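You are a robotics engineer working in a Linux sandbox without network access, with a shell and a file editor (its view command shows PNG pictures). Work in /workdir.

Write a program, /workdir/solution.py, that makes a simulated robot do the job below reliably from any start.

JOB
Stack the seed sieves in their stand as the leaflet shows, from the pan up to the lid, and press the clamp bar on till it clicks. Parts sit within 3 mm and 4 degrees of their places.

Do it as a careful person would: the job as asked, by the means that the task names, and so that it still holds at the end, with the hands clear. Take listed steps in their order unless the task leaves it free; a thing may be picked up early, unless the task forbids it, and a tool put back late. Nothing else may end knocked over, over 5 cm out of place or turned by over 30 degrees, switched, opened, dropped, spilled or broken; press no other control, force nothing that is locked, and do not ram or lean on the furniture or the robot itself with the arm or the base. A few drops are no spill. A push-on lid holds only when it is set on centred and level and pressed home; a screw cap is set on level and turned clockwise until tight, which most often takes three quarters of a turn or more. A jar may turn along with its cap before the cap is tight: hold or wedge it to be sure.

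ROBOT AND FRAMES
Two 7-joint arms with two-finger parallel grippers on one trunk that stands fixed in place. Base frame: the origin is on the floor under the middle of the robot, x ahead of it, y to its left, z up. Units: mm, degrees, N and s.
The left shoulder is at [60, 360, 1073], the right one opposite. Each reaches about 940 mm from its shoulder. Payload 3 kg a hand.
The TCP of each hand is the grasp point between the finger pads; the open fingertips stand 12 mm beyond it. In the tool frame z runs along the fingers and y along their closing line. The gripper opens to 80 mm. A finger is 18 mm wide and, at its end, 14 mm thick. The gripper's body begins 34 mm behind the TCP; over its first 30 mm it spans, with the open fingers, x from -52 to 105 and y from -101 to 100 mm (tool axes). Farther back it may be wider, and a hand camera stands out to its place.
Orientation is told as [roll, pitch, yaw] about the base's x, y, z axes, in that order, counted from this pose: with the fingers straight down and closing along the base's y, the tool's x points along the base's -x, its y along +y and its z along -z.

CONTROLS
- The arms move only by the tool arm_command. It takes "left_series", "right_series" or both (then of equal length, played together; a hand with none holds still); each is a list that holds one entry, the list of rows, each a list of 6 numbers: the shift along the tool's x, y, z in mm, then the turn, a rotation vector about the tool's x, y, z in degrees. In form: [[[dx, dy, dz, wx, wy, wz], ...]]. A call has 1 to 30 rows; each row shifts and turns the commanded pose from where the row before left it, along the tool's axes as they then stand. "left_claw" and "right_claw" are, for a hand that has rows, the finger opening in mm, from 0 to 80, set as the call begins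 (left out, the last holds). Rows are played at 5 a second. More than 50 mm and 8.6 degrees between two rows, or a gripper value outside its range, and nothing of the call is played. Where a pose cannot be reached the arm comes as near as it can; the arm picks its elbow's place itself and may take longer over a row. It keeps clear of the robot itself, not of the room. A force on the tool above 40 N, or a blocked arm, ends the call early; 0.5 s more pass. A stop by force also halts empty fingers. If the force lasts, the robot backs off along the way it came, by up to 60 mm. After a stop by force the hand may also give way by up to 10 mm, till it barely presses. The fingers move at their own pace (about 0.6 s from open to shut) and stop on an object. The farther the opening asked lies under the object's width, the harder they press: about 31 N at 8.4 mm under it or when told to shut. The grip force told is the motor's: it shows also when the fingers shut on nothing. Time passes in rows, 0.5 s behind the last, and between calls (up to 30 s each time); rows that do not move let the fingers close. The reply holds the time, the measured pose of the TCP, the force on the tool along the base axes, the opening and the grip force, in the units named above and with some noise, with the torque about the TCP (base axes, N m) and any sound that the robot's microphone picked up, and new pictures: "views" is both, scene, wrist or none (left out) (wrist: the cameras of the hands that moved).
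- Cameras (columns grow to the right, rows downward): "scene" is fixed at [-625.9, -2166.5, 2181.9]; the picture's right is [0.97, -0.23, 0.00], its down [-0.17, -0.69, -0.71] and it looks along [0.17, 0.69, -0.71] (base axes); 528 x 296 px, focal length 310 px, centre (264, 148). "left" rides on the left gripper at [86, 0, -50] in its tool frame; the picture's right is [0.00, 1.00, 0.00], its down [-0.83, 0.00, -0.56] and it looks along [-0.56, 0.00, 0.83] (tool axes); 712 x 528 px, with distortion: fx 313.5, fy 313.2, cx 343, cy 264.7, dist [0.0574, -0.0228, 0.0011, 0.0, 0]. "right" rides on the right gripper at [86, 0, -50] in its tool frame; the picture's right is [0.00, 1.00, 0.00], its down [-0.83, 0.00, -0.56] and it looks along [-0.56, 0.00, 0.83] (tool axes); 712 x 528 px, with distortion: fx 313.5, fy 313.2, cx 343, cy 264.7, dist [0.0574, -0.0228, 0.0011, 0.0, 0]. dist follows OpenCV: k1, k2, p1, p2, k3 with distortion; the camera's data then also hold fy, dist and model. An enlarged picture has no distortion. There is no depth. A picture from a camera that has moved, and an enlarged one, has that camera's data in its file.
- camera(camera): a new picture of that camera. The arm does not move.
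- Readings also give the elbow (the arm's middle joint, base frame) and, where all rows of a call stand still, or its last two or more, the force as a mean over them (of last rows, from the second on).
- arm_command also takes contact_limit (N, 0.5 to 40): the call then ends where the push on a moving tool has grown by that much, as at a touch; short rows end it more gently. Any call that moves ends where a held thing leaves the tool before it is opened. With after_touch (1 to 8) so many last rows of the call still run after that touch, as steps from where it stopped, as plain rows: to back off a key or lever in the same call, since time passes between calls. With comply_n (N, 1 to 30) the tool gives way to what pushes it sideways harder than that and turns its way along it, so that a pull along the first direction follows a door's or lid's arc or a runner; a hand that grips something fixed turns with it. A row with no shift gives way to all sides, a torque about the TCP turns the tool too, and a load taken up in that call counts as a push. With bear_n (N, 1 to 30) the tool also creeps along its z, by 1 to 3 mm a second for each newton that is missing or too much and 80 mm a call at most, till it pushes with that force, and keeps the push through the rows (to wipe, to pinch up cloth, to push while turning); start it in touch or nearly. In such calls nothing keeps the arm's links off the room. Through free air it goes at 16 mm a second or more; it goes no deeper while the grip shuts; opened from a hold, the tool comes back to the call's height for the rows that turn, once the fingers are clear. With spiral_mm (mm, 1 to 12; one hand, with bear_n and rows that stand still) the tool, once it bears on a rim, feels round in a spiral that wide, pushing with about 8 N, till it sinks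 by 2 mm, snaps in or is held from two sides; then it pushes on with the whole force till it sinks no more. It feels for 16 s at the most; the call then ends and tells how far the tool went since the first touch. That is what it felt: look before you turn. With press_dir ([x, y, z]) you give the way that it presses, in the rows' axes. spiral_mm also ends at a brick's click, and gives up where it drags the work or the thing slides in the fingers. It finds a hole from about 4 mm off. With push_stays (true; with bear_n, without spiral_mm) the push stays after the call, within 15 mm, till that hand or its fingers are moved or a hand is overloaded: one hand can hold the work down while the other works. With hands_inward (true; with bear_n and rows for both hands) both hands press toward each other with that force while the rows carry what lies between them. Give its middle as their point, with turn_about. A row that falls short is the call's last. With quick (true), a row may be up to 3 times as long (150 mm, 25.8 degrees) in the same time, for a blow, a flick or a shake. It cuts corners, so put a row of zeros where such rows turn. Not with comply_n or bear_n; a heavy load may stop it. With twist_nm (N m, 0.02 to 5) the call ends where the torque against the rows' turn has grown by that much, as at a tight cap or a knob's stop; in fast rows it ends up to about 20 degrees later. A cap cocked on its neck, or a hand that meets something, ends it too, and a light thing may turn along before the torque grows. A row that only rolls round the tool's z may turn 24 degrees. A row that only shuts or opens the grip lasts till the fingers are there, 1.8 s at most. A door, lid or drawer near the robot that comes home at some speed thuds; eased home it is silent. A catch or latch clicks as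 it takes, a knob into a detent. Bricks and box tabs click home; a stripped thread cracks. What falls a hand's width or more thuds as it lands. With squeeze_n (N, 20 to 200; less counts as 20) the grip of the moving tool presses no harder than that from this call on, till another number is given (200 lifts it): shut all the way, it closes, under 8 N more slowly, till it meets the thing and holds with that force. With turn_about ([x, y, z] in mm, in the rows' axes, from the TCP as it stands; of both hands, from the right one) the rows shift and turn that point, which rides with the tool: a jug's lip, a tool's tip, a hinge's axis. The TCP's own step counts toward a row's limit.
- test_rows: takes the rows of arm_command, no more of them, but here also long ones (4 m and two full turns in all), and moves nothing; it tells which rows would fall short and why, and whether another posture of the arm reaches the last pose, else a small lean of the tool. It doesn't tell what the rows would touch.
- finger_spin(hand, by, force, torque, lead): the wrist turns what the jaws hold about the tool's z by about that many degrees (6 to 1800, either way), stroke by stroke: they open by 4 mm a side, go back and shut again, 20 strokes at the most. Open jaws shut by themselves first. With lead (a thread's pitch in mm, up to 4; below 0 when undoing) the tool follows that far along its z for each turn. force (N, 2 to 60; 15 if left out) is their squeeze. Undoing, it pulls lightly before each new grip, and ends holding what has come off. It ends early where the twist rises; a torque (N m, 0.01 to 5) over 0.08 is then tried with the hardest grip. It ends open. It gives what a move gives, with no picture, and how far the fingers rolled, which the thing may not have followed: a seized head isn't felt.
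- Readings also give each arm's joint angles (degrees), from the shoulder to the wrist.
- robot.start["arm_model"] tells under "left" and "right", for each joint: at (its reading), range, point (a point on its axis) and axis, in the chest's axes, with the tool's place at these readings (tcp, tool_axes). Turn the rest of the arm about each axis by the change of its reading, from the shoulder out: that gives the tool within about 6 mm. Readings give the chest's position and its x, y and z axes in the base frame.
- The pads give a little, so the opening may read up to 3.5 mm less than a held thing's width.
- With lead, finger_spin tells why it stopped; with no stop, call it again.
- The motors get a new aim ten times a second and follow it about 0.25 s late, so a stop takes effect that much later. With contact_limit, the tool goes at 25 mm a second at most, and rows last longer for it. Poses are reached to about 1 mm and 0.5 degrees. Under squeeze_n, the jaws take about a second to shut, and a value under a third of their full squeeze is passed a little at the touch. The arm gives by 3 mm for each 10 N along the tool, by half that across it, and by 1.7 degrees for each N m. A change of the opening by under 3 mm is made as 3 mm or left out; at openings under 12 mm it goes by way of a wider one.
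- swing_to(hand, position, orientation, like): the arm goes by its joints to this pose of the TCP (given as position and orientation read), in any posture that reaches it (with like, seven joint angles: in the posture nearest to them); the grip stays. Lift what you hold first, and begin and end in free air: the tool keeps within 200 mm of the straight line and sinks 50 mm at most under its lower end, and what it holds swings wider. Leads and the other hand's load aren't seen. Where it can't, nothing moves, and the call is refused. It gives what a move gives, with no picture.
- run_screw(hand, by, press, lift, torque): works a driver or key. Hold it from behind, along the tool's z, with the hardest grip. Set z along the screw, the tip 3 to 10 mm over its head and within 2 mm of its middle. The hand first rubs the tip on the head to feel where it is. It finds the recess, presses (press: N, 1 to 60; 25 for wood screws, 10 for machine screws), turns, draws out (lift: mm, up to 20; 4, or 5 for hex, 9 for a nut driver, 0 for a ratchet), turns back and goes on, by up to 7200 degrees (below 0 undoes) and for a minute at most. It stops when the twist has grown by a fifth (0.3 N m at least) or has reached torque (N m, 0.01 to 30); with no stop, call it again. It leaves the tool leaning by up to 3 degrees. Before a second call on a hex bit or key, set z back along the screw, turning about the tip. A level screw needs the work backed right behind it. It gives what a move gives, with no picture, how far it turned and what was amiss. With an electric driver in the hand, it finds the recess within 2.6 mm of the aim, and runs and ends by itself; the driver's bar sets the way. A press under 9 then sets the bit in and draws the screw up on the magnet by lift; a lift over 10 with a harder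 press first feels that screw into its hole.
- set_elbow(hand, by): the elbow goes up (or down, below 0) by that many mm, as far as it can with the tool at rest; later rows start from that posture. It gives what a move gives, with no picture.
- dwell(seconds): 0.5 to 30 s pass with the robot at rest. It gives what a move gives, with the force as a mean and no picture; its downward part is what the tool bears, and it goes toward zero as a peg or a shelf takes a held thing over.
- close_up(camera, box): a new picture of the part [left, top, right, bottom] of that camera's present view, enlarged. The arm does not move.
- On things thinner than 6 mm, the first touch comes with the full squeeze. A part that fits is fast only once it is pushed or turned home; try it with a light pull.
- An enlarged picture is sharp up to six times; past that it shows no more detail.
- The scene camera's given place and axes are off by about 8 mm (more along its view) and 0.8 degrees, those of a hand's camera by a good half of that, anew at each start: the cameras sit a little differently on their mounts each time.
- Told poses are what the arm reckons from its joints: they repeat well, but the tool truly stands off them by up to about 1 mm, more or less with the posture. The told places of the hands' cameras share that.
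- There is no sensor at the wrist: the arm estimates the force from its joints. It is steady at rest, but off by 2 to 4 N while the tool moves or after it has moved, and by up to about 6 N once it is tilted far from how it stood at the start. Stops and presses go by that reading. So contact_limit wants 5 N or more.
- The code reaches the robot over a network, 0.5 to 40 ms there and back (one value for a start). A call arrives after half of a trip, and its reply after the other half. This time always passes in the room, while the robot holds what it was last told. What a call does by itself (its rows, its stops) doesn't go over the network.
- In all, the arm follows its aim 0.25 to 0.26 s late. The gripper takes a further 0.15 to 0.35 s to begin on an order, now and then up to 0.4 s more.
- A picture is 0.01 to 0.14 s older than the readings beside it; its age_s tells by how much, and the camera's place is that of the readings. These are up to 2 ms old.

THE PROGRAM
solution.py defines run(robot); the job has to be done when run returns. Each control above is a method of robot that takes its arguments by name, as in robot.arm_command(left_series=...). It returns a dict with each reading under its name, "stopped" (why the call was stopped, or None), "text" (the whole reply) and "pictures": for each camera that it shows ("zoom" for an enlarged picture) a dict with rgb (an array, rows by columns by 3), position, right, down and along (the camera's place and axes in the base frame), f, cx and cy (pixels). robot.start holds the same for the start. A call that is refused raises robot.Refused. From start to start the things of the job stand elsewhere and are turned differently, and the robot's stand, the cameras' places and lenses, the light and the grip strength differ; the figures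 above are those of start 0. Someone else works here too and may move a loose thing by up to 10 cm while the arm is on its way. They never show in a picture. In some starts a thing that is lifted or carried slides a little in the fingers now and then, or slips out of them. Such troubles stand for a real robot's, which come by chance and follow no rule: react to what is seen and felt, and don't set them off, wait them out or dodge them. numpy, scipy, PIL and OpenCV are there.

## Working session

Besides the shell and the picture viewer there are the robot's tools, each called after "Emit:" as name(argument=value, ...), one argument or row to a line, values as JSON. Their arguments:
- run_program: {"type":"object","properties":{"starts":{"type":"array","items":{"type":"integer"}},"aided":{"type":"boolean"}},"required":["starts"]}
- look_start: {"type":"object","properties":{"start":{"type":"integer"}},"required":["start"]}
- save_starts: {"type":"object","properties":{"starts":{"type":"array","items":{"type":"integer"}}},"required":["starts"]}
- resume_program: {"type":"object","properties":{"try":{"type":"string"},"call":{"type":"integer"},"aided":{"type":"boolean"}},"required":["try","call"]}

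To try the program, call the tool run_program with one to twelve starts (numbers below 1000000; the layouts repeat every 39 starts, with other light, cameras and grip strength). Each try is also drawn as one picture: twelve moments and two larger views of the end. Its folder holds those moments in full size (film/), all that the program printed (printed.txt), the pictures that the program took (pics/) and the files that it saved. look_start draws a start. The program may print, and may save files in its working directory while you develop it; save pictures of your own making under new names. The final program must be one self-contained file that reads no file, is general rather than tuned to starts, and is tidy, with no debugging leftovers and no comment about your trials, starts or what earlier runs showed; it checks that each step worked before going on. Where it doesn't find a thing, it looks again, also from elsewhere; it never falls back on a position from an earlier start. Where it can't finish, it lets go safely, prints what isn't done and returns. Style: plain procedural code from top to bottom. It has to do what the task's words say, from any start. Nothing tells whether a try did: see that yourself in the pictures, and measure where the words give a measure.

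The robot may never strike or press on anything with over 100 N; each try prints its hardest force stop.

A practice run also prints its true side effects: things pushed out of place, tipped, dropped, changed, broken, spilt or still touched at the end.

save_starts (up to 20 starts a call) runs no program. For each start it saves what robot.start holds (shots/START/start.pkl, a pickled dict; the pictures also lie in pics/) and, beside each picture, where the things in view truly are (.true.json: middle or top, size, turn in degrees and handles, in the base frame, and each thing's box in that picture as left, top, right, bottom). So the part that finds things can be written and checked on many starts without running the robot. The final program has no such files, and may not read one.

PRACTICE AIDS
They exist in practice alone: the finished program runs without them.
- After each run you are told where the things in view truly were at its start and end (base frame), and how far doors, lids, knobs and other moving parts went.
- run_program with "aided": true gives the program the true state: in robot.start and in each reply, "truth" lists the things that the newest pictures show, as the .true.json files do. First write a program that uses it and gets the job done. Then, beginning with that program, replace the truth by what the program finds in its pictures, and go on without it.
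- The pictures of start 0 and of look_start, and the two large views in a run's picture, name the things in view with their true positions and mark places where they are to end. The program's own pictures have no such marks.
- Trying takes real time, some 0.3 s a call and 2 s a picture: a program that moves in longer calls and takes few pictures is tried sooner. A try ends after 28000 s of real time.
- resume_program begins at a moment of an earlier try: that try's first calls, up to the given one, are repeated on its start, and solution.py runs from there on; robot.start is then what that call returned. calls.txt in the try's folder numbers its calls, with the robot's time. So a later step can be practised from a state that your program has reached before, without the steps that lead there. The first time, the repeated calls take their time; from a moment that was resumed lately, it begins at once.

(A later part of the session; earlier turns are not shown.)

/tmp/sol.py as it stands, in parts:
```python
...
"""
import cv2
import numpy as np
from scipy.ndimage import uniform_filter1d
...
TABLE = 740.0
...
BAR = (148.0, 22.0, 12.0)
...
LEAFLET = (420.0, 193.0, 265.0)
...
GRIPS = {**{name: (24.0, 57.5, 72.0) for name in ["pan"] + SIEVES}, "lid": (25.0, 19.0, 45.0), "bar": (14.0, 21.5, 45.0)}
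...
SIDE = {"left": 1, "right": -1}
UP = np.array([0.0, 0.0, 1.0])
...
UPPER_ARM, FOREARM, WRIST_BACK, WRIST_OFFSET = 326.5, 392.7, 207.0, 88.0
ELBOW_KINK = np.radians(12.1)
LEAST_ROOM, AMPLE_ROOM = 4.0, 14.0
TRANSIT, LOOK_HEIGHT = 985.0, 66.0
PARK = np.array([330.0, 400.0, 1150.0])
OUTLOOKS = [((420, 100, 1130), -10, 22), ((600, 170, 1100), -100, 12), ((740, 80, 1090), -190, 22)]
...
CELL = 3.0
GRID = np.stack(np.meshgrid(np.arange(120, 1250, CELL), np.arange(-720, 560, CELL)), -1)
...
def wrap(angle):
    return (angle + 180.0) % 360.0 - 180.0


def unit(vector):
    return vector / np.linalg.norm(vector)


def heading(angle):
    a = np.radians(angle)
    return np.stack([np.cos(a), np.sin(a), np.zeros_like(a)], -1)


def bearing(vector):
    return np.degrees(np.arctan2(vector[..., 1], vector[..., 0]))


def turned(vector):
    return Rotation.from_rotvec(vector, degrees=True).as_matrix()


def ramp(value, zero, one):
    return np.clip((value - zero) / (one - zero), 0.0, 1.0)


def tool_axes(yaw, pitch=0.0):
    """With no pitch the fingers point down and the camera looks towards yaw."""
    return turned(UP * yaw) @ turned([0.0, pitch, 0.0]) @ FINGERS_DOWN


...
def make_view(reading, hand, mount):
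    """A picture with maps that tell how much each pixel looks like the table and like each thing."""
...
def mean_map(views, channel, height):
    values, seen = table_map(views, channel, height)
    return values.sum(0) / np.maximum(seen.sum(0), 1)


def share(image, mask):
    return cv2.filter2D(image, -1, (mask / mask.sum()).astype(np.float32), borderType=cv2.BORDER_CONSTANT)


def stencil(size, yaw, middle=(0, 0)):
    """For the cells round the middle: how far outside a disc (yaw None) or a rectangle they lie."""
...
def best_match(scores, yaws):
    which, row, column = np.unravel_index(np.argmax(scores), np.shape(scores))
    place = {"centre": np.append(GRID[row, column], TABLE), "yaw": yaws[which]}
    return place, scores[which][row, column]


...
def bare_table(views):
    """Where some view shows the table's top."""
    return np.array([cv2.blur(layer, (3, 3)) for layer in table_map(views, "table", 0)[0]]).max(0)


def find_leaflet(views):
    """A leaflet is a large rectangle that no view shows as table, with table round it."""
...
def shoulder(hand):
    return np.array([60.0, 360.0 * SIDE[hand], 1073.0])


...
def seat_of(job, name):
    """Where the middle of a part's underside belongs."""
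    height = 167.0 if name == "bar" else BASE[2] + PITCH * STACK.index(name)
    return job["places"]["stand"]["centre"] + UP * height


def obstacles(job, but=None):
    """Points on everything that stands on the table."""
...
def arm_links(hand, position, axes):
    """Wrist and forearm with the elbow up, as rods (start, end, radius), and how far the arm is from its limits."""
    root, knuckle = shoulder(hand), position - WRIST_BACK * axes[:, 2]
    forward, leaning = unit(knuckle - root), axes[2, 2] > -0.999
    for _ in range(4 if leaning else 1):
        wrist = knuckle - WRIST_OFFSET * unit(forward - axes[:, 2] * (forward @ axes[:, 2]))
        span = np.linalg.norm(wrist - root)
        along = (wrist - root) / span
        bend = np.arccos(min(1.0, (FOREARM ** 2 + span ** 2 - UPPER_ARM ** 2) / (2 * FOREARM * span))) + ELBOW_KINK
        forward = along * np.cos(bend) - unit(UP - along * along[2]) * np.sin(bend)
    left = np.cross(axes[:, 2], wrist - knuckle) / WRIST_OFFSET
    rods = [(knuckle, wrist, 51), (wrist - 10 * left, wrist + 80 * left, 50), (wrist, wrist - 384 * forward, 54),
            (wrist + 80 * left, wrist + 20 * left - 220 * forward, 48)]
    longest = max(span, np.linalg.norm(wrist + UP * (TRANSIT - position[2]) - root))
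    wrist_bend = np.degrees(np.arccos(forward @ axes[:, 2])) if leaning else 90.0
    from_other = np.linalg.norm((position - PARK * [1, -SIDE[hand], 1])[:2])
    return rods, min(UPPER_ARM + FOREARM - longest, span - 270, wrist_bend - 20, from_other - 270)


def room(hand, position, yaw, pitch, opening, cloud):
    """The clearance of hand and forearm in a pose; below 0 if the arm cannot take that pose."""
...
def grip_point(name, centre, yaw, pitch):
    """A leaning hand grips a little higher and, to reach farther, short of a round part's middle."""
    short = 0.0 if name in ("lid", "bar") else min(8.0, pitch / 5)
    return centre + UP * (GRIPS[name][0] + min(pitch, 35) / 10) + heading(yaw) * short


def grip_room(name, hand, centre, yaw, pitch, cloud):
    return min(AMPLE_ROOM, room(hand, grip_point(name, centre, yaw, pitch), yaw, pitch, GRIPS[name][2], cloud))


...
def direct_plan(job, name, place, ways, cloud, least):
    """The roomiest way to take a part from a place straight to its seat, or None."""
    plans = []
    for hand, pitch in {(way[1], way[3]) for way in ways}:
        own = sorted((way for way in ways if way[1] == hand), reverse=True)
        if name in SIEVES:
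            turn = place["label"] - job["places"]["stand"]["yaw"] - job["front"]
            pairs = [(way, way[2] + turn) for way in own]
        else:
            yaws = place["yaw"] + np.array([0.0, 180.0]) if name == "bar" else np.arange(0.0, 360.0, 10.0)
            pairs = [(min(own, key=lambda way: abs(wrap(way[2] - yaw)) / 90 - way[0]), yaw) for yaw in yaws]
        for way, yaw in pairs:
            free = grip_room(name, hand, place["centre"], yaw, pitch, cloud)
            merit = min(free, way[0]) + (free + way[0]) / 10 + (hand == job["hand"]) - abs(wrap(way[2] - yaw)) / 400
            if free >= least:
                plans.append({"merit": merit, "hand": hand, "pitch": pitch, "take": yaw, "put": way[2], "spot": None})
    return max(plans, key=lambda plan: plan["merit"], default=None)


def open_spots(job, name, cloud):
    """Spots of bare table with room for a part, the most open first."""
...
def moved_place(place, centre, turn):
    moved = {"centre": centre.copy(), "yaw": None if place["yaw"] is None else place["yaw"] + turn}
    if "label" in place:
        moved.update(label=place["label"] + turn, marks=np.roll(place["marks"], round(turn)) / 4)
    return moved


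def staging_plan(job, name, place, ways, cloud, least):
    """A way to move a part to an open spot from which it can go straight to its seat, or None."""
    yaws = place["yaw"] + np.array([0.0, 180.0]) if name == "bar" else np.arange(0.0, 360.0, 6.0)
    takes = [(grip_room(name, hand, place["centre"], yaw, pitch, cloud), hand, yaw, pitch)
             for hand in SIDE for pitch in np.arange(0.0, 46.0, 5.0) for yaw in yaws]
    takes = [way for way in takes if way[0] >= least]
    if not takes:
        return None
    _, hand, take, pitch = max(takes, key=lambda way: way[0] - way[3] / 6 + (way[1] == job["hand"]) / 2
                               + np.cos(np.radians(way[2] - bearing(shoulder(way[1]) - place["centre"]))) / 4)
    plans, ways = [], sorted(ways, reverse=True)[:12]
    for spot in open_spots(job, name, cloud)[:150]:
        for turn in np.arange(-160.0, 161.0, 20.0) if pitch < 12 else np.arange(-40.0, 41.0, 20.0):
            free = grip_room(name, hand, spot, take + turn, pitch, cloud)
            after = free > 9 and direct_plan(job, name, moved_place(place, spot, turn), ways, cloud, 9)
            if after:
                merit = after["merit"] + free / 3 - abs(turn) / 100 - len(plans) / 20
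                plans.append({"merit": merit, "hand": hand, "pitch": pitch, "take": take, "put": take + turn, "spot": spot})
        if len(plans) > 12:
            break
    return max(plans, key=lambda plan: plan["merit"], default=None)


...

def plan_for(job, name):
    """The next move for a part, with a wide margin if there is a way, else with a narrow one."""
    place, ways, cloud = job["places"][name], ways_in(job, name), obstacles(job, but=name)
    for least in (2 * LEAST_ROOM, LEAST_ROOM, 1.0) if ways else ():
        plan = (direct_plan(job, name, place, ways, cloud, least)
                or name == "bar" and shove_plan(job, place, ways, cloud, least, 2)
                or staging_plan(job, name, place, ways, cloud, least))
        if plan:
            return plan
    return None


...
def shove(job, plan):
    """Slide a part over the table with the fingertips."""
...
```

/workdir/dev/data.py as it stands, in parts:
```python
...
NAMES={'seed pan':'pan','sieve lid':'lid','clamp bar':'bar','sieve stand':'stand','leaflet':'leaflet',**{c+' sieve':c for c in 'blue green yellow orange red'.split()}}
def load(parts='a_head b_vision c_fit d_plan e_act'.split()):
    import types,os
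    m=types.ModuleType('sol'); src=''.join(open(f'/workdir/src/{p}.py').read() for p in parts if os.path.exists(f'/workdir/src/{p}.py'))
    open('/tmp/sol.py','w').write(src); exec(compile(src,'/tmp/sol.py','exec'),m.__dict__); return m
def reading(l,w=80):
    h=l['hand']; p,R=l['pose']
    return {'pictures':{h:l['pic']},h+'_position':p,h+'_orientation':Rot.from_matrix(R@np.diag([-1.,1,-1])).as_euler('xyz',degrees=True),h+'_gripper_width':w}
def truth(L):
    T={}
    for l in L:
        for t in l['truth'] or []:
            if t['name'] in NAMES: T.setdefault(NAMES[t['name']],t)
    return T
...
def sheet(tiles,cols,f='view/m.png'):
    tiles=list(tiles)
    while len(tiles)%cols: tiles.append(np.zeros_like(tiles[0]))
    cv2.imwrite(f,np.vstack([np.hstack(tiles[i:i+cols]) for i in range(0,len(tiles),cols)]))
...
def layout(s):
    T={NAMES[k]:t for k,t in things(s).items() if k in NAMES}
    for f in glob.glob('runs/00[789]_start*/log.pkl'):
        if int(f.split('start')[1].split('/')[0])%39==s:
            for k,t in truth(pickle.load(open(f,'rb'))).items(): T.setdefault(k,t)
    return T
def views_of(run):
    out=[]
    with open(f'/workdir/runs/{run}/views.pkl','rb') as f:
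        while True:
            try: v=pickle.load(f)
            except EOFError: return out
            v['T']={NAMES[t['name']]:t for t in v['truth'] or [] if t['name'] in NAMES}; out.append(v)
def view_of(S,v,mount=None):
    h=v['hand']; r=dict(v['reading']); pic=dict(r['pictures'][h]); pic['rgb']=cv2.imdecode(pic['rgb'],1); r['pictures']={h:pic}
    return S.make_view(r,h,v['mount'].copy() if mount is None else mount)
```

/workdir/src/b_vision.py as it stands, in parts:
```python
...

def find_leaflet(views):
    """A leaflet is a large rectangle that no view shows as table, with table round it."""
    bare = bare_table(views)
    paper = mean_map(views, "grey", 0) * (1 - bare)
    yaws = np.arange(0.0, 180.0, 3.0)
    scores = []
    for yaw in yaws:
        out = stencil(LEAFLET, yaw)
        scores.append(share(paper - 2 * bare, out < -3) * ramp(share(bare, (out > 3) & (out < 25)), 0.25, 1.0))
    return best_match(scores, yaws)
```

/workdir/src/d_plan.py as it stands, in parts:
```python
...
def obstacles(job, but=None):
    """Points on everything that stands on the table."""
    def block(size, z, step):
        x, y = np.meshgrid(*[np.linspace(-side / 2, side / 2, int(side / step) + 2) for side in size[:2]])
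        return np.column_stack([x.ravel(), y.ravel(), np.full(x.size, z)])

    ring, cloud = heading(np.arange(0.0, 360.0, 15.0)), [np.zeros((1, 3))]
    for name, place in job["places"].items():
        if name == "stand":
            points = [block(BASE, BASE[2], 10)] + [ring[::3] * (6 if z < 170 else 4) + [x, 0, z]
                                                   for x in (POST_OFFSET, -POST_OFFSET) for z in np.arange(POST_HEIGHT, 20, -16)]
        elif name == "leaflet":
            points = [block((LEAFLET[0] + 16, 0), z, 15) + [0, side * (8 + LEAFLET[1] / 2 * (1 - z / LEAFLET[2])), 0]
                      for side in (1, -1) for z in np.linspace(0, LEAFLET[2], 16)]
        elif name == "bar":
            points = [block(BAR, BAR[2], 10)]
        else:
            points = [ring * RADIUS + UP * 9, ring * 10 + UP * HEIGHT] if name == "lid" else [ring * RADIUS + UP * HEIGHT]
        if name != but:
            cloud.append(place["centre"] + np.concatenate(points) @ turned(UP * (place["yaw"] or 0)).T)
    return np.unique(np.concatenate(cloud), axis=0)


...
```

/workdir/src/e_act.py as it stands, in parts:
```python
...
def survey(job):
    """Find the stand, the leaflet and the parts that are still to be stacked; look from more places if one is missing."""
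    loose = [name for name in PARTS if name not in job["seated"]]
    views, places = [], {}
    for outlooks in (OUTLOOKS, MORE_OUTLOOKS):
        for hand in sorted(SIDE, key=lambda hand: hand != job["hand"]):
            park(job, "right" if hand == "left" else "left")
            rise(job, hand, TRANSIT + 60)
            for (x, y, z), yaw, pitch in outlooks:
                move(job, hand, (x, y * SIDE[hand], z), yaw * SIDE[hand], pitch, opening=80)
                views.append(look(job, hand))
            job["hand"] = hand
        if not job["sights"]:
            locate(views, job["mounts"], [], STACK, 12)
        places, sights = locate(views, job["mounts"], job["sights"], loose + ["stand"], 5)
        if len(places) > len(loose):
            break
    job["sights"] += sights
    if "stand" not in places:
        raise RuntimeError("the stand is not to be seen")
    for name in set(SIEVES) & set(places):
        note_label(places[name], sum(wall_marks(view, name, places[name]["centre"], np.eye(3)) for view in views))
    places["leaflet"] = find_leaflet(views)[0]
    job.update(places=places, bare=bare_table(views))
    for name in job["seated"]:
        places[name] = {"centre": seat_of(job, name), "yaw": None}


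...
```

```bash
cd /workdir && cp -r src /tmp/src_v1 && python3 - <<'EOF'
import re
def sub(f,a,b):
    s=open(f).read(); assert s.count(a)==1,(f,a,s.count(a)); open(f,'w').write(s.replace(a,b))
def between(f,a,b,new):
    s=open(f).read(); i=s.index(a); j=s.index(b,i) if b else len(s); open(f,'w').write(s[:i]+new+s[j:])
A,B,C,D,E=['src/'+x+'.py' for x in 'a_head b_vision c_fit d_plan e_act'.split()]
sub(A,'''TRANSIT, LOOK_HEIGHT = 985.0, 66.0
PARK = np.array([330.0, 400.0, 1150.0])''','''TRANSIT, CRUISE, LOOK_HEIGHT = 985.0, 1040.0, 66.0
PARK = np.array([540.0, 350.0, 1300.0])''')
sub(D,'''    from_other = np.linalg.norm((position - PARK * [1, -SIDE[hand], 1])[:2])
    return rods, min(UPPER_ARM + FOREARM - longest, span - 270, wrist_bend - 20, from_other - 270)''','''    return rods, min(UPPER_ARM + FOREARM - longest, span - 270, wrist_bend - 20)''')
sub(D,'min(8.0, pitch / 5)','min(14.0, pitch / 2.5)')
between(D,'def staging_plan','def plan_for','''def best_take(job, name, place, cloud, least, pitches):
    """The best of all grips on a part, as (hand, yaw, pitch, centre), or None. The bar may be taken off its middle."""
    yaws, centres = np.arange(0.0, 360.0, 6.0), [place["centre"]]
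    if name == "bar":
        yaws = place["yaw"] + np.array([0.0, 180.0])
        centres += [place["centre"] + heading(place["yaw"]) * x for x in (20, -20, 40, -40, 60, -60)]
    takes = []
    for hand, yaw, pitch, centre in product(SIDE, yaws, pitches, centres):
        free = grip_room(name, hand, centre, yaw, pitch, cloud)
        merit = (free - pitch / 6 - np.linalg.norm(centre - place["centre"]) / 20 + (hand == job["hand"]) / 2
                 + heading(yaw) @ unit(shoulder(hand) - centre) / 4)
        if free >= least:
            takes.append((merit, (hand, yaw, pitch, centre)))
    return max(takes, key=lambda take: take[0])[1] if takes else None


def staging_plan(job, name, place, ways, cloud, least):
    """A way to move a part to an open spot from which it can go straight to its seat, or None."""
    found = best_take(job, name, place, cloud, least, np.arange(0.0, 46.0, 5.0))
    if found is None:
        return None
    hand, take, pitch, centre = found
    plans, ways = [], sorted(ways, reverse=True)[:12]
    for spot in open_spots(job, name, cloud)[:150]:
        for turn in np.arange(-160.0, 161.0, 20.0) if pitch < 12 else np.arange(-40.0, 41.0, 20.0):
            free = grip_room(name, hand, spot + turned(UP * turn) @ (centre - place["centre"]), take + turn, pitch, cloud)
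            after = free > 9 and direct_plan(job, name, moved_place(place, spot, turn), ways, cloud, 9)
            if after:
                plans.append({"merit": after["merit"] + free / 3 - abs(turn) / 100 - len(plans) / 20, "hand": hand, "yaw": take,
                              "pitch": pitch, "point": grip_point(name, centre, take, pitch), "put": take + turn, "spot": spot})
        if len(plans) > 12:
            break
    return max(plans, key=lambda plan: plan["merit"], default=None)


def push_point(face, way, yaw, pitch):
    """Where the TCP stands when the shut fingertips, just above the table, touch the middle of a face."""
    corners = np.array([(x, y, 12) for x in (9, -9) for y in (14, -14)]) @ tool_axes(yaw, pitch).T
    leading = np.average(corners, axis=0, weights=np.exp(2 * corners @ way))
    return face - leading * [1, 1, 0] + UP * (3.5 - corners[:, 2].min())


def shove_plan(job, place, cloud, least):
    """A push with the fingertips that slides the bar towards where a hand can take it, or None."""
    table = cv2.morphologyEx((job["bare"] > 0.6).astype(np.uint8), cv2.MORPH_CLOSE, np.ones((31, 31), np.uint8))
    inland = cv2.distanceTransform(table, cv2.DIST_L2, 5) * CELL
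    low = cloud[cloud[:, 2] < TABLE + 30]

    def leeway(centre):
        out = np.abs((low - centre) @ turned(UP * place["yaw"]))[:, :2] - np.array(BAR[:2]) / 2
        column, row = ((centre[:2] - GRID[0, 0]) / CELL).astype(int)
        return min(out.max(1).min(), inland[row, column] - 35)

    plans, pushers = [], list(product(SIDE, place["yaw"] + np.arange(0.0, 360.0, 15.0), (0.0, 12.0, 24.0)))
    for quarter in range(4):
        way = heading(place["yaw"] + 90.0 * quarter)
        points = [push_point(place["centre"] - way * BAR[quarter % 2] / 2, way, yaw, pitch) for _, yaw, pitch in pushers]
        rooms = []
        for distance in np.arange(-10.0, 250.0, 10.0):
            centre = place["centre"] + way * max(distance, 0)
            rooms.append([room(hand, point + way * distance, yaw, pitch, 0.0, cloud) for (hand, yaw, pitch), point in zip(pushers, points)])
            if max(rooms[-1]) < least or leeway(centre) < min(5, leeway(place["centre"]) - 0.1):
                break
            if distance > 0 and best_take(job, "bar", dict(place, centre=centre), cloud, 3 * LEAST_ROOM, (0.0, 15.0, 30.0)):
                kept = np.minimum.accumulate(np.minimum(rooms, AMPLE_ROOM))[:12]
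                steps = (kept >= least).sum(0)
                merits = 5 * (steps - len(kept)) + kept[steps - 1, np.arange(len(steps))] - [pitch / 12 for _, _, pitch in pushers]
                best = np.argmax(merits)
                if steps[best] > 2:
                    plans.append({"merit": merits[best] - distance / 15, **dict(zip(("hand", "yaw", "pitch"), pushers[best])),
                                  "point": points[best] - way * 8, "end": points[best] + way * 10 * (steps[best] - 2)})
                break
    return max(plans, key=lambda plan: plan["merit"], default=None)


''')
sub(D,'''                or name == "bar" and shove_plan(job, place, ways, cloud, least, 2)
                or staging_plan(job, name, place, ways, cloud, least))''','''                or staging_plan(job, name, place, ways, cloud, least)
                or name == "bar" and shove_plan(job, place, cloud, least))''')
sub(D,'''                plans.append({"merit": merit, "hand": hand, "pitch": pitch, "take": yaw, "put": way[2], "spot": None})''',
'''                plans.append({"merit": merit, "hand": hand, "yaw": yaw, "pitch": pitch,
                              "point": grip_point(name, place["centre"], yaw, pitch), "put": way[2]})''')
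sub(A,'import cv2\n','from itertools import product\n\nimport cv2\n')
EOF
cat > dev/t_plan.py <<'EOF'
import sys,time; sys.path.insert(0,'/workdir/dev')
from data import *
S=load(); np.set_printoptions(precision=0,suppress=True,linewidth=200)
def mkjob(s,jitter=None):
    T=layout(s)
    P={k:dict(centre=np.array(t['centre'][:2]+[740.]),yaw=t['yaw'] if k in('bar','stand','leaflet') else None) for k,t in T.items()}
    for k in S.SIEVES:
        if k in P: P[k].update(label=T[k]['yaw']-90,marks=np.zeros(360))
    xy=np.array([p['centre'][:2] for k,p in P.items() if k!='leaflet']); lo,hi=xy.min(0)-[45,150],xy.max(0)+[200,45]
    job=dict(places=P,front=90,hand='right',bare=((S.GRID>lo)&(S.GRID<hi)).all(-1)*1.)
    if 'leaflet' in P:
        d=(S.GRID-P['leaflet']['centre'][:2])@S.turned(S.UP*P['leaflet']['yaw'])[:2,:2]; job['bare'][(abs(d)<[210,97]).all(-1)]=0
    return job
def simulate(job,only=None):
    P=job['places']; o=[]
    for n in S.PARTS:
        if n not in P: o.append(n+'?'); continue
        r=n[:3]
        for k in range(6 if not only or n in only else 0):
            p=S.plan_for(job,n)
            if p is None: r+=' NONE'; break
            job['hand']=p['hand']
            if 'end' in p:
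                d=p['end']-p['point']; L=np.linalg.norm(d)-8; fr=min(S.room(p['hand'],p['point']+d*t,p['yaw'],p['pitch'],0,S.obstacles(job,n)) for t in np.linspace(0,1,12))
                r+=f" shove({p['hand'][0]}{fr:.0f} p{p['pitch']:.0f} y{S.wrap(p['yaw']-S.bearing(d)):.0f} to{S.bearing(d):.0f} d{L:.0f})"; P[n]=S.moved_place(P[n],P[n]['centre']+S.unit(d)*L,0); continue
            fr=min(14,S.room(p['hand'],p['point'],p['yaw'],p['pitch'],S.GRIPS[n][2],S.obstacles(job,n))); off=np.hypot(*(p['point']-P[n]['centre'])[:2])
            r+=f" {p['hand'][0]}{fr:.0f}"+(f"p{p['pitch']:.0f}" if p['pitch'] else '')+(f'o{off:.0f}' if off>15 else '')
            if 'spot' not in p: r+=f"/{S.grip_room(n,p['hand'],S.seat_of(job,n),p['put'],p['pitch'],S.obstacles(job,n)):.0f}"; break
            P[n]=S.moved_place(P[n],p['spot'],p['put']-p['yaw'])
        P[n]=dict(centre=S.seat_of(job,n),yaw=P['stand']['yaw'] if n=='bar' else None)
        if not only or n in only: o.append(r)
    return '|'.join(o)
if __name__=='__main__':
    only=[a for a in sys.argv[1:] if not a.isdigit()]
    for s in [int(a) for a in sys.argv[1:] if a.isdigit()] or range(39):
        t0=time.time(); print(s,simulate(mkjob(s),only),round(time.time()-t0),flush=True)
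EOF
python3 dev/t_plan.py bar
```

```text
0 bar r11o40 r14/13 0
1 bar r14o60 r14/13 0
2 bar r10p45o60 r14/13 0
3 bar r14p35o60 r14/13 0
4 bar r14/13 0
5 bar shove(l14 p0 y-120 to16 d100) shove(r16 p0 y180 to106 d10) r14o40 l14/13 9
6 bar r14/13 0
7 bar l14p15o40 l14/13 0
8 bar r8o40 r14/13 2
9 bar shove(r10 p0 y-45 to170 d60) r12o60 r14/13 4
10 bar r14/13 0
11 bar NONE 4
12 bar r14o20 r14/13 0
13 bar r14/13 0
14 bar r14/13 0
15 bar r14/13 0
16 bar r14/13 0
17 green?|bar l14/13 0
18 bar r9/13 0
19 bar l14p25o40 l14/13 0
20 bar r14/13 0
21 bar r14o40 r14/13 0
22 green?|bar r13o60 r14/13 0
23 bar r14/13 0
24 bar r14o60 r14/13 0
25 bar r14p25o60 r14/13 0
26 bar r14/13 0
27 bar r14/13 0
28 lid?|bar shove(l3 p0 y165 to95 d10) shove(r16 p0 y-60 to5 d100) shove(r12 p0 y-60 to5 d60) shove(r9 p12 y-165 to95 d10) r13o20 r14/14 30
29 bar l14/13 0
30 bar r14/13 0
31 green?|bar r14/13 0
32 bar r14o40 r14/13 0
33 bar r14/13 0
34 bar r14o60 r14/13 0
35 pan?|bar r14/13 0
36 bar r14o60 r14/13 0
37 bar r14/13 0
38 bar r14/13 0
```

```bash
cd /workdir && cat > dev/t_leaf.py <<'EOF'
import sys,os,time; sys.path.insert(0,'/workdir/dev')
from data import *
S=load(); np.set_printoptions(precision=0,suppress=True,linewidth=200)
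tiles=[]
for run in sorted(os.listdir('runs')):
    if not run.startswith(tuple(sys.argv[1:])) or not os.path.exists(f'runs/{run}/views.pkl'): continue
    V=views_of(run); sv=[v for v in V[:6]]; M={h:next((v for v in V[6:] if v['hand']==h),V[0])['mount'] for h in S.SIDE}
    t=next(v['T']['leaflet'] for v in V if 'leaflet' in v['T'])
    views=[view_of(S,v,M[v['hand']]) for v in sv]; t0=time.time()
    p,sc=S.find_leaflet(views); A=S.turned(S.UP*t['yaw'])
    d=(p['centre']-t['centre'])@A; front=np.sign((np.array([550,0,0])-t['centre'])@A[:,1])
    print(run,'along',round(d[0]),'toward parts',round(d[1]*front),'yaw',round((p['yaw']-t['yaw']+90)%180-90,1),'score',round(sc,2),round(time.time()-t0,1))
    im=cv2.cvtColor((S.bare_table(views)*255).astype('u1'),cv2.COLOR_GRAY2BGR)
    for c,y,col in ((t['centre'],t['yaw'],(0,0,255)),(p['centre'],p['yaw'],(0,255,0))):
        P=(np.array(c)+np.array([(1,1,0),(1,-1,0),(-1,-1,0),(-1,1,0)])*[210,96.5,0]@S.turned(S.UP*y).T)[:,:2]; cv2.polylines(im,[((P-S.GRID[0,0])/3*16).astype('i4')],True,col,1,cv2.LINE_AA,4)
    tiles.append(im)
sheet(tiles,4)
EOF
python3 dev/t_leaf.py 011
```

```text
011_start78 along -1 toward parts -1 yaw 1.0 score 0.25 1.1
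011_start79 along -7 toward parts -2 yaw 2.0 score 0.47 1.1
011_start80 along 1 toward parts -4 yaw 1.0 score 0.43 1.1
011_start81 along 1 toward parts -2 yaw -1.0 score 0.53 1.0
011_start82 along -2 toward parts -3 yaw 0.0 score 0.48 1.1
011_start83 along -1 toward parts -1 yaw 0.0 score 0.5 1.0
011_start84 along 2 toward parts -2 yaw -1.0 score 0.51 1.1
011_start85 along -4 toward parts 0 yaw 0.0 score 0.43 1.1
011_start86 along -1 toward parts -4 yaw -1.0 score 0.43 1.1
011_start87 along 3 toward parts -2 yaw -2.0 score 0.49 1.1
011_start88 along -3 toward parts -5 yaw -1.0 score 0.49 1.1
011_start89 along -2 toward parts -1 yaw -1.0 score 0.41 1.1
```

View /workdir/view/m.png

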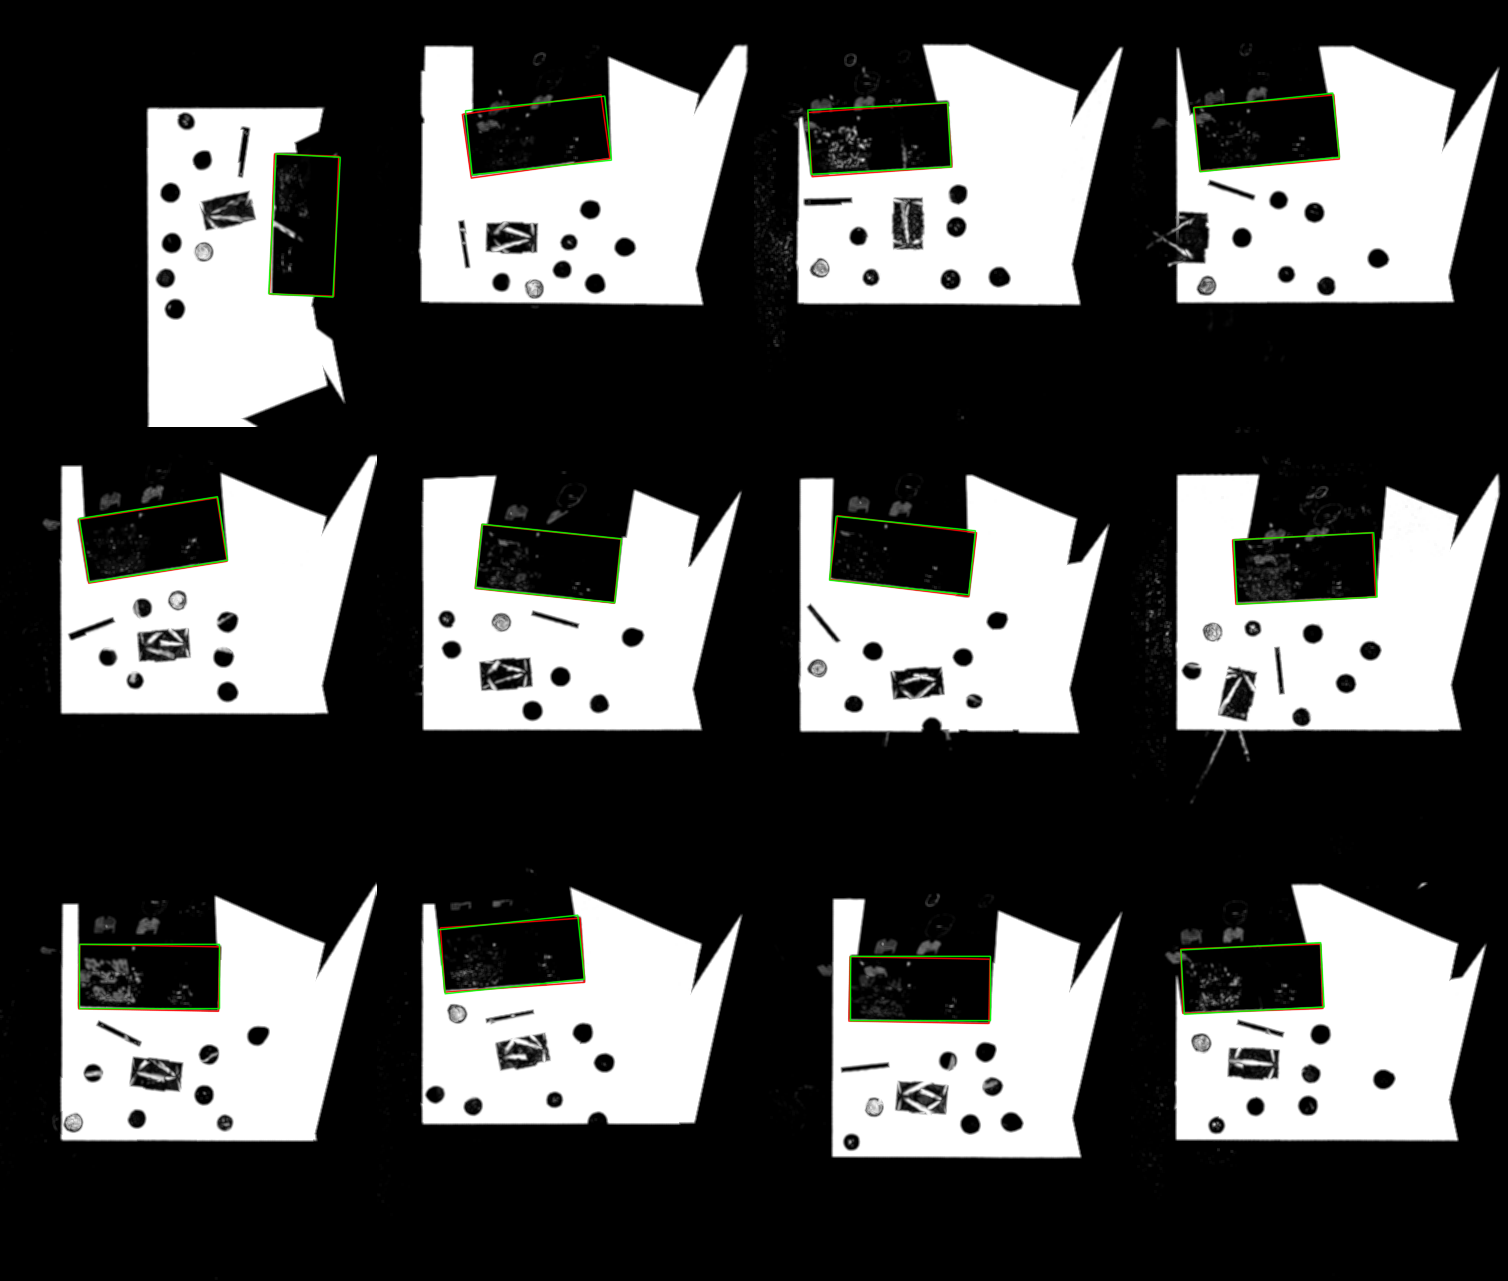

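```bash
cd /workdir && cat > dev/ed.py <<'EOF'
def sub(f,a,b):
    s=open(f).read(); assert s.count(a)==1,(f,a,s.count(a)); open(f,'w').write(s.replace(a,b))
def between(f,a,b,new):
    s=open(f).read(); i=s.index(a); j=s.index(b,i) if b else len(s); open(f,'w').write(s[:i]+new+s[j:])
A,B,C,D,E=['/workdir/src/'+x+'.py' for x in 'a_head b_vision c_fit d_plan e_act'.split()]
EOF
PYTHONPATH=dev python3 - <<'EOF'
from ed import *
sub(B,'''    yaws = np.arange(0.0, 180.0, 3.0)
    scores = []
    for yaw in yaws:
        out = stencil(LEAFLET, yaw)
        scores.append(share(paper - 2 * bare, out < -3) * ramp(share(bare, (out > 3) & (out < 25)), 0.25, 1.0))''','''    yaws = np.arange(0.0, 180.0, 1.0)
    scores = []
    for yaw in yaws:
        out = stencil(LEAFLET, yaw)
        contrast = share(bare, (out > 0) & (out < 9)) - share(bare, (out < 0) & (out > -9))
        scores.append(share(paper - 2 * bare, out < 0) * ramp(contrast, 0.1, 1.0))''')
between(D,'def shove_plan','def plan_for','''def shove_plan(job, place, cloud, least):
    """The first push on the shortest way to slide the bar to where a hand can take it, or None."""
    table = cv2.morphologyEx((job["bare"] > 0.6).astype(np.uint8), cv2.MORPH_CLOSE, np.ones((31, 31), np.uint8))
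    inland = cv2.distanceTransform(table, cv2.DIST_L2, 5) * CELL
    low, steps = cloud[cloud[:, 2] < TABLE + 30], 10 * heading(place["yaw"] + np.arange(0.0, 360.0, 90.0))
    pushers = [[{"hand": hand, "yaw": yaw, "pitch": pitch, "point": push_point(-step * BAR[k % 2] / 20, step / 10, yaw, pitch)}
                for pitch, hand, yaw in product((0.0, 12.0, 24.0), SIDE, place["yaw"] + np.arange(0.0, 360.0, 15.0))]
               for k, step in enumerate(steps)]

    def leeway(centre):
        out = np.abs((low - centre) @ turned(UP * place["yaw"]))[:, :2] - np.array(BAR[:2]) / 2
        column, row = ((centre[:2] - GRID[0, 0]) / CELL).astype(int)
        return min(out.max(1).min(), inland[row, column] - 35)

    def push_room(pusher, centre):
        return min(AMPLE_ROOM, room(pusher["hand"], centre + pusher["point"], pusher["yaw"], pusher["pitch"], 0.0, cloud))

    queue, seen = [(0, [])], set()
    while queue and queue[0][0] < 50:
        cost, path = heapq.heappop(queue)
        centre = place["centre"] + steps[path].sum(0)
        if tuple(centre.round()) in seen or leeway(centre) < min(5, leeway(place["centre"])):
            continue
        if path and not any(min(push_room(pusher, centre), push_room(pusher, centre - 2 * steps[path[-1]])) >= least
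                            for pusher in pushers[path[-1]]):
            continue
        seen.add(tuple(centre.round()))
        if path and best_take(job, "bar", dict(place, centre=centre), cloud, 3 * LEAST_ROOM, (0.0, 20.0)):
            step, count = steps[path[0]], min(10, len(next(itertools.groupby(path))[1]))
            break
        for k in range(4):
            heapq.heappush(queue, (cost + 1 + 6 * (path[-1:] != [k]), path + [k]))
    else:
        return None
    step, count = steps[path[0]], min(10, len(list(takewhile(lambda k: k == path[0], path))))
    kept = np.minimum.accumulate([[push_room(pusher, place["centre"] + step * k) for pusher in pushers[path[0]]]
                                  for k in range(-1, count + 1)])
    kept = kept[kept.max(1) >= least]
    pusher = pushers[path[0]][np.argmax(kept[-1])]
    touch = place["centre"] + pusher["point"]
    return dict(pusher, point=touch - 0.8 * step, end=touch + step * (len(kept) - 2))


''')
sub(D,'''            step, count = steps[path[0]], min(10, len(next(itertools.groupby(path))[1]))
''','')
sub(A,'from itertools import product\n','import heapq\nfrom itertools import product, takewhile\n')
EOF
python3 dev/t_leaf.py 01 & python3 dev/t_plan.py bar 5 9 11 28; wait
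```

```text
5 bar shove(l14 p0 y-120 to16 d20) shove(r10 p0 y-180 to106 d20) r14o60 r13/13 3
9 bar shove(r10 p0 y-45 to170 d60) r12o60 r14/13 2
11 bar NONE 6
28 lid?|bar shove(l13 p12 y-75 to5 d100) shove(l8 p12 y-120 to5 d80) shove(r8 p0 y-165 to95 d10) r9p5o60 r14/14 34
010_start15 along 0 toward parts -2 yaw -1.0 score 0.3 4.5
011_start78 along -309 toward parts 556 yaw -2.0 score 0.21 4.6
011_start79 along -4 toward parts -2 yaw 1.0 score 0.27 4.6
011_start80 along 1 toward parts -4 yaw 0.0 score 0.28 4.6
011_start81 along 1 toward parts -2 yaw -1.0 score 0.36 5.4
011_start82 along 1 toward parts -3 yaw 0.0 score 0.29 5.6
011_start83 along -1 toward parts -4 yaw 0.0 score 0.35 5.6
011_start84 along 2 toward parts -2 yaw 0.0 score 0.32 5.0
011_start85 along -1 toward parts -3 yaw 0.0 score 0.27 5.2
011_start86 along 2 toward parts -4 yaw 1.0 score 0.3 5.5
011_start87 along 0 toward parts -5 yaw 0.0 score 0.33 5.6
011_start88 along -3 toward parts -5 yaw 0.0 score 0.34 5.4
011_start89 along 1 toward parts -4 yaw 0.0 score 0.3 5.4
```

```bash
cd /workdir && PYTHONPATH=dev python3 - <<'EOF'
from ed import *
between(B,'def find_leaflet',None,'''def find_leaflet(views):
    """The leaflet is a large rectangle on the table that no view shows as table."""
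    bare = bare_table(views)
    paper = mean_map(views, "grey", 0) * (1 - bare)
    rim = cv2.convexHull(cv2.findNonZero(cv2.erode((bare > 0.6).astype(np.uint8), np.ones((15, 15), np.uint8))))
    table = cv2.fillConvexPoly(np.zeros_like(bare), rim, 1)
    yaws = np.arange(0.0, 180.0, 1.5)
    scores = []
    for yaw in yaws:
        out = stencil(LEAFLET, yaw) + CELL
        contrast = share(bare, (out > 0) & (out < 9)) - share(bare, (out < 0) & (out > -9))
        scores.append(share(paper - 2 * bare, out < 0) * ramp(contrast, 0.1, 1.0) * ramp(share(table, out < 0), 0.3, 0.7))
    return best_match(scores, yaws)[0]
''')
sub(E,'find_leaflet(views)[0]','find_leaflet(views)')
sub('dev/t_leaf.py','p,sc=S.find_leaflet(views);','p,sc=S.find_leaflet(views),0;')
EOF
cat >> dev/t_leaf.py <<'EOF'
for f in SURVEYS:
    L=pickle.load(open(f,'rb')); T=truth(L); t=T['leaflet']
    views=[S.make_view(reading(l),l['hand'],np.zeros(6)) for l in L if l['hand'] in S.SIDE]
    p=S.find_leaflet(views); A=S.turned(S.UP*t['yaw']); d=(p['centre']-t['centre'])@A; front=np.sign((np.array([550,0,0])-t['centre'])@A[:,1])
    print(f.split('/')[-2],len(views),'along',round(d[0]),'toward parts',round(d[1]*front),'yaw',round((p['yaw']-t['yaw']+90)%180-90,1))
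EOF
python3 dev/t_leaf.py 01
```

```text
010_start15 along 0 toward parts 1 yaw -0.5 score 0 4.8
011_start78 along -1 toward parts -1 yaw -0.5 score 0 4.9
011_start79 along 2 toward parts 0 yaw 0.5 score 0 4.5
011_start80 along -5 toward parts -1 yaw 1.0 score 0 4.3
011_start81 along 1 toward parts 1 yaw -1.0 score 0 4.3
011_start82 along 4 toward parts -1 yaw 0.0 score 0 4.5
011_start83 along -1 toward parts -1 yaw 0.0 score 0 4.5
011_start84 along -1 toward parts 1 yaw 0.5 score 0 4.3
011_start85 along 2 toward parts 0 yaw 0.0 score 0 4.3
011_start86 along -1 toward parts -1 yaw 0.5 score 0 4.4
011_start87 along -3 toward parts -2 yaw -0.5 score 0 4.5
011_start88 along 0 toward parts -2 yaw 0.5 score 0 4.5
011_start89 along -2 toward parts -1 yaw -1.0 score 0 4.6
009_start39 8 along 2 toward parts -7 yaw -0.5
009_start42 8 along -2 toward parts -5 yaw 0.5
009_start47 8 along -1 toward parts -7 yaw 0.5
009_start49 8 along -3 toward parts -2 yaw -1.0
009_start52 8 along -7 toward parts 0 yaw 0.5
009_start60 8 along -1 toward parts -4 yaw -0.5
009_start62 8 along -4 toward parts -9 yaw 1.5
009_start64 8 along 2 toward parts -13 yaw -1.5
009_start71 8 along -7 toward parts -6 yaw 0.0
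009_start73 8 along 0 toward parts -8 yaw 0.5
009_start75 8 along 5 toward parts -6 yaw -0.5
009_start77 8 along 9 toward parts -8 yaw -0.5
```

```bash
cd /workdir && PYTHONPATH=dev python3 - <<'EOF'
from ed import *
sub(B,'''    rim = cv2.convexHull(cv2.findNonZero(cv2.erode((bare > 0.6).astype(np.uint8), np.ones((15, 15), np.uint8))))
    table = cv2.fillConvexPoly(np.zeros_like(bare), rim, 1)
    yaws''','''    table = (inland(bare) > 0).astype(np.float32)
    yaws''')
sub(B,'''def find_leaflet''','''def inland(bare):
    """How far each cell lies inside the table's edges."""
    wide = cv2.morphologyEx((bare > 0.6).astype(np.uint8), cv2.MORPH_OPEN, np.ones((15, 15), np.uint8))
    table = cv2.fillConvexPoly(np.zeros_like(wide), cv2.convexHull(cv2.findNonZero(wide)), 1)
    return cv2.distanceTransform(table, cv2.DIST_L2, 5) * CELL


def find_leaflet''')
sub(D,'''    table = cv2.morphologyEx((job["bare"] > 0.6).astype(np.uint8), cv2.MORPH_CLOSE, np.ones((31, 31), np.uint8))
    inland = cv2.distanceTransform(table, cv2.DIST_L2, 5) * CELL
    low, steps = cloud[cloud[:, 2] < TABLE + 30], 10''','''    from_edge, low = inland(job["bare"]), cloud[cloud[:, 2] < TABLE + 30]
    steps = 10''')
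sub(D,'inland[row, column]','from_edge[row, column]')
sub(D,'LEAFLET[0] + 16','LEAFLET[0] + 14'); sub(D,'side * (8 + LEAFLET','side * (6 + LEAFLET')
EOF
python3 dev/t_plan.py bar 11 28; cat > /tmp/t.py <<'EOF'
import sys; sys.path.insert(0,'/workdir/dev')
from t_plan import *
job=mkjob(11); P=job['places']
for n in S.STACK: P[n]=dict(centre=S.seat_of(job,n),yaw=None)
b=P['bar']; print(b,P['stand'],P['leaflet']); cloud=S.obstacles(job,'bar'); y=(b['yaw']+90)%180-90; u=S.heading(y); v=S.heading(y+90)
for sg in (1,-1):
  for lat in (-10,0,10):
    o=[]
    for d in range(-10,130,10):
        o.append('%d:%d%s%d/%d'%(d,*max((round(S.room(h,S.push_point(b['centre']+sg*u*(d-74)+v*lat,sg*u,y+yy,p),y+yy,p,0,cloud)),h[0],yy,p) for h in S.SIDE for yy in range(0,360,5) for p in (-12,0,12,24,36))))
    print(sg,lat,*o)
EOF
python3 /tmp/t.py
```

```text
11 bar NONE 8
28 lid?|bar shove(l14 p12 y-75 to5 d100) shove(l8 p12 y-120 to5 d80) shove(r8 p0 y-165 to95 d10) r11p5o60 r14/14 40
{'centre': array([ 509., -194.,  740.]), 'yaw': -165.0} {'centre': array([489., -91., 740.]), 'yaw': 2.0} {'centre': array([ 481., -347.,  740.]), 'yaw': 178.0}
1 -10 -10:0r355/36 0:0r355/36 10:1r65/0 20:1r70/0 30:1r75/0 40:2r275/0 50:3r275/0 60:4r275/0 70:3l230/0 80:3l235/0 90:2r85/0 100:2l235/12 110:6l230/12 120:7l230/12
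1 0 -10:2r70/0 0:2r75/0 10:2r275/0 20:4r275/0 30:2r270/0 40:3r265/0 50:3r270/0 60:4l275/12 70:2r285/0 80:6l230/12 90:8l235/12 100:7l240/12 110:9l225/12 120:12l230/12
1 10 -10:5r275/0 0:9r275/0 10:11r275/0 20:9r275/0 30:8r280/0 40:4r285/0 50:5l270/12 60:4l280/12 70:4l225/12 80:8l225/12 90:4l235/12 100:5l220/12 110:10l220/12 120:11l225/12
-1 -10 -10:14l225/12 0:16l230/12 10:17l240/12 20:18l245/12 30:16l245/12 40:12l240/12 50:9l235/12 60:6l240/12 70:6l250/12 80:2l250/12 90:0r355/36 100:2l235/0 110:4l235/0 120:1r90/0
-1 0 -10:15r270/24 0:15l255/12 10:15l255/12 20:14l250/12 30:13l245/12 40:14l240/12 50:14l235/12 60:13l230/12 70:9l230/12 80:7l235/12 90:6l235/12 100:3l230/12 110:0r355/36 120:2r275/0
-1 10 -10:15r350/36 0:12r125/-12 10:13l235/24 20:17l235/24 30:14l235/24 40:11l235/24 50:11l230/12 60:12l225/12 70:10l225/12 80:5l225/12 90:6l230/12 100:8l230/12 110:3r280/0 120:2l275/12
```

```bash
cd /workdir && PYTHONPATH=dev python3 - <<'EOF'
from ed import *
sub(D,'LEAFLET[0] + 14','LEAFLET[0] + 12'); sub(D,'side * (6 + LEAFLET','side * (3 + LEAFLET')
EOF
python3 dev/t_plan.py bar 11 28; awk '/#94 /{f=1} /#118 /{f=0} f' runs/011_start86/log.txt | grep "#\|PLAN" | cut -c1-220
```

```text
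11 bar NONE 8
28 lid?|bar shove(l17 p12 y-75 to5 d100) shove(l8 p12 y-120 to5 d80) shove(r8 p0 y-165 to95 d10) r8/14 33
 194.2       #94 picture right
 194.2       #95 r 1 {right_claw=0.00} -> [883.8 -176.8 768.6] [0.0 20.2 -168.1] F [-2.0 -3.4 -2.3] w 57.70   elbow (384 -322 1072)
 195.9       #96 r 9  -> [884.1 -176.0 982.7] [0.0 20.0 -168.2] F [-2.5 -2.4 -0.9] w 57.70   elbow (364 -333 1189)
 198.3       #97 r 16  -> [416.0 90.0 985.8] [0.1 20.3 152.2] F [1.1 -1.5 -0.4] w 57.70   elbow (158 -263 1369)
 202.0       #98 r 1  -> [416.5 91.6 984.8] [0.1 20.2 152.2] F [-1.8 -1.0 -1.2] w 57.70   elbow (160 -262 1368)
 202.7       #99 r 5 {contact_limit=9.00} -> [416.8 91.7 798.5] [0.0 20.0 151.9] F [-0.8 -0.8 1.1] w 57.70   elbow (242 -204 1295)
 210.7       #100 picture right
 210.7       #101 r 1 {contact_limit=9.00} -> [415.7 92.7 773.7] [-0.4 20.3 151.7] F [-0.5 -1.4 -0.2] w 57.70   elbow (249 -194 1281)
 212.3       #102 r 8 {contact_limit=6.00} -> [416.0 92.0 766.3] [0.4 20.4 152.0] F [-1.3 -1.0 0.8] w 57.70 stopped in row 7 (right hand): the force on the tool changed by as much as was asked; the   elbow (252 -190 1276
 214.3       #103 r 1 {right_claw=72.00} -> [416.0 92.0 766.2] [0.4 20.4 152.0] F [-1.2 -1.0 0.6] w 71.60   elbow (252 -190 1276)
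 215.2       #104 r 3  -> [416.3 91.1 832.2] [-0.3 20.2 151.9] F [-0.4 -2.3 -0.8] w 71.60   elbow (228 -216 1313)
 216.3 PLAN yellow {merit=12.43 hand=right pitch=0.00 take=580.00 put=321.40 spot=None} 0.08
 216.3       #105 r 7  -> [415.9 92.5 985.9] [0.2 20.3 152.1] F [0.4 -0.8 1.3] w 71.60   elbow (159 -262 1368)
 218.3       #106 r 9 {right_claw=72.00} -> [419.6 89.8 984.5] [0.1 0.0 -139.7] F [-0.5 -0.7 1.8] w 71.60   elbow (179 -278 1366)
 220.6       #107 elbow (179.00 -278.00 1366.00) (12.90 13.30 40.00 118.60 -11.10 51.70 -161.00) (419.60 89.90 984.30) None
 221.4       #108 r 4 {contact_limit=9.00} -> [420.0 90.1 830.2] [0.1 0.0 -139.9] F [-0.5 -2.6 1.1] w 71.60   elbow (256 -244 1307)
 228.1       #109 picture right
 228.1 PLAN yellow {merit=12.43 hand=right pitch=0.00 take=577.00 put=321.40 spot=None} 0.07
 228.1       #110 r 1 {contact_limit=9.00} -> [420.9 89.4 789.2] [-0.2 -0.1 -143.0] F [-0.9 -2.8 -0.2] w 71.60   elbow (272 -231 1285)
 230.4       #111 r 1 {contact_limit=9.00} -> [420.3 89.0 763.6] [-0.1 0.1 -143.0] F [0.5 -1.7 0.1] w 71.60   elbow (281 -222 1270)
 231.9       #112 picture right
 231.9       #113 r 1 {right_claw=0.00} -> [420.3 88.6 763.5] [-0.1 0.2 -143.0] F [0.9 -2.5 0.5] w 57.70   elbow (280 -222 1271)
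 233.6       #114 r 9  -> [420.8 89.5 984.7] [-0.1 0.2 -143.0] F [-1.3 -1.9 -0.7] w 57.70   elbow (179 -279 1366)
 235.9       #115 r 30  -> [581.5 -56.3 985.3] [0.0 0.1 -30.5] F [-0.4 -1.6 0.2] w 57.70   elbow (202 -287 1358)
 242.4       #116 r 1  -> [587.1 -60.8 985.8] [0.0 0.1 -38.7] F [-1.1 -0.3 -0.1] w 57.70   elbow (204 -287 1357)
 243.3       #117 r 1  -> [587.8 -60.0 985.0] [0.0 0.1 -38.7] F [-1.4 -2.2 -2.3] w 57.70   elbow (205 -286 1356)
```

```bash
cd /workdir && PYTHONPATH=dev python3 - <<'EOF'
from ed import *
between(D,'def arm_links','def room','''def arm_links(hand, position, axes):
    """Wrist, forearm and elbow (kept up) as rods (start, end, radius), and how far the arm is from its limits."""
    root, knuckle = shoulder(hand), position - WRIST_BACK * axes[:, 2]
    forward, leaning = unit(knuckle - root), axes[2, 2] > -0.999
    for _ in range(4 if leaning else 1):
        wrist = knuckle - WRIST_OFFSET * unit(forward - axes[:, 2] * (forward @ axes[:, 2]))
        span = np.linalg.norm(wrist - root)
        along = (wrist - root) / span
        above = unit(UP - along * along[2])
        bend = np.arccos(min(1.0, (FOREARM ** 2 + span ** 2 - UPPER_ARM ** 2) / (2 * FOREARM * span)))
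        forward = along * np.cos(bend + ELBOW_KINK) - above * np.sin(bend + ELBOW_KINK)
    elbow = wrist - FOREARM * (along * np.cos(bend) - above * np.sin(bend))
    left, across = np.cross(axes[:, 2], wrist - knuckle) / WRIST_OFFSET, np.cross(above, along)
    rods = [(knuckle, wrist, 51), (wrist - 10 * left, wrist + 80 * left, 50), (wrist, wrist - 384 * forward, 54),
            (wrist + 80 * left, wrist + 20 * left - 220 * forward, 48), (elbow - 50 * across, elbow + 50 * across, 56)]
    longest = max(span, np.linalg.norm(wrist + UP * (TRANSIT - position[2]) - root))
    wrist_bend = np.degrees(np.arccos(forward @ axes[:, 2])) if leaning else 90.0
    return rods, min(UPPER_ARM + FOREARM - longest, span - 270, wrist_bend - 20)


''')
EOF
sed -i 's/for yy in range(0,360,5) for p in (-12,0,12,24,36)/for yy in range(0,360,15) for p in (0,12,24)/; s/for sg in (1,-1)/for sg in (1,)/' /tmp/t.py; python3 /tmp/t.py
```

```text
{'centre': array([ 509., -194.,  740.]), 'yaw': -165.0} {'centre': array([489., -91., 740.]), 'yaw': 2.0} {'centre': array([ 481., -347.,  740.]), 'yaw': 178.0}
1 -10 -10:0r345/24 0:0r345/24 10:0r345/24 20:0r345/24 30:1r270/0 40:3r270/0 50:5r270/0 60:2r75/0 70:0r345/24 80:3l225/0 90:2r75/0 100:1l240/12 110:6l240/12 120:7l240/12
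1 0 -10:1r60/0 0:2r270/0 10:3r270/0 20:4r270/0 30:2r270/0 40:2r270/0 50:3r270/0 60:1r75/0 70:2r285/0 80:3l225/12 90:6l240/12 100:7l240/12 110:12l225/12 120:13l225/12
1 10 -10:8r270/0 0:9r270/0 10:9r270/0 20:2r285/0 30:4r285/0 40:7r285/0 50:5l270/12 60:4l285/12 70:6l285/12 80:8l225/12 90:2l225/12 100:4r300/0 110:6r120/0 120:11l225/12
```

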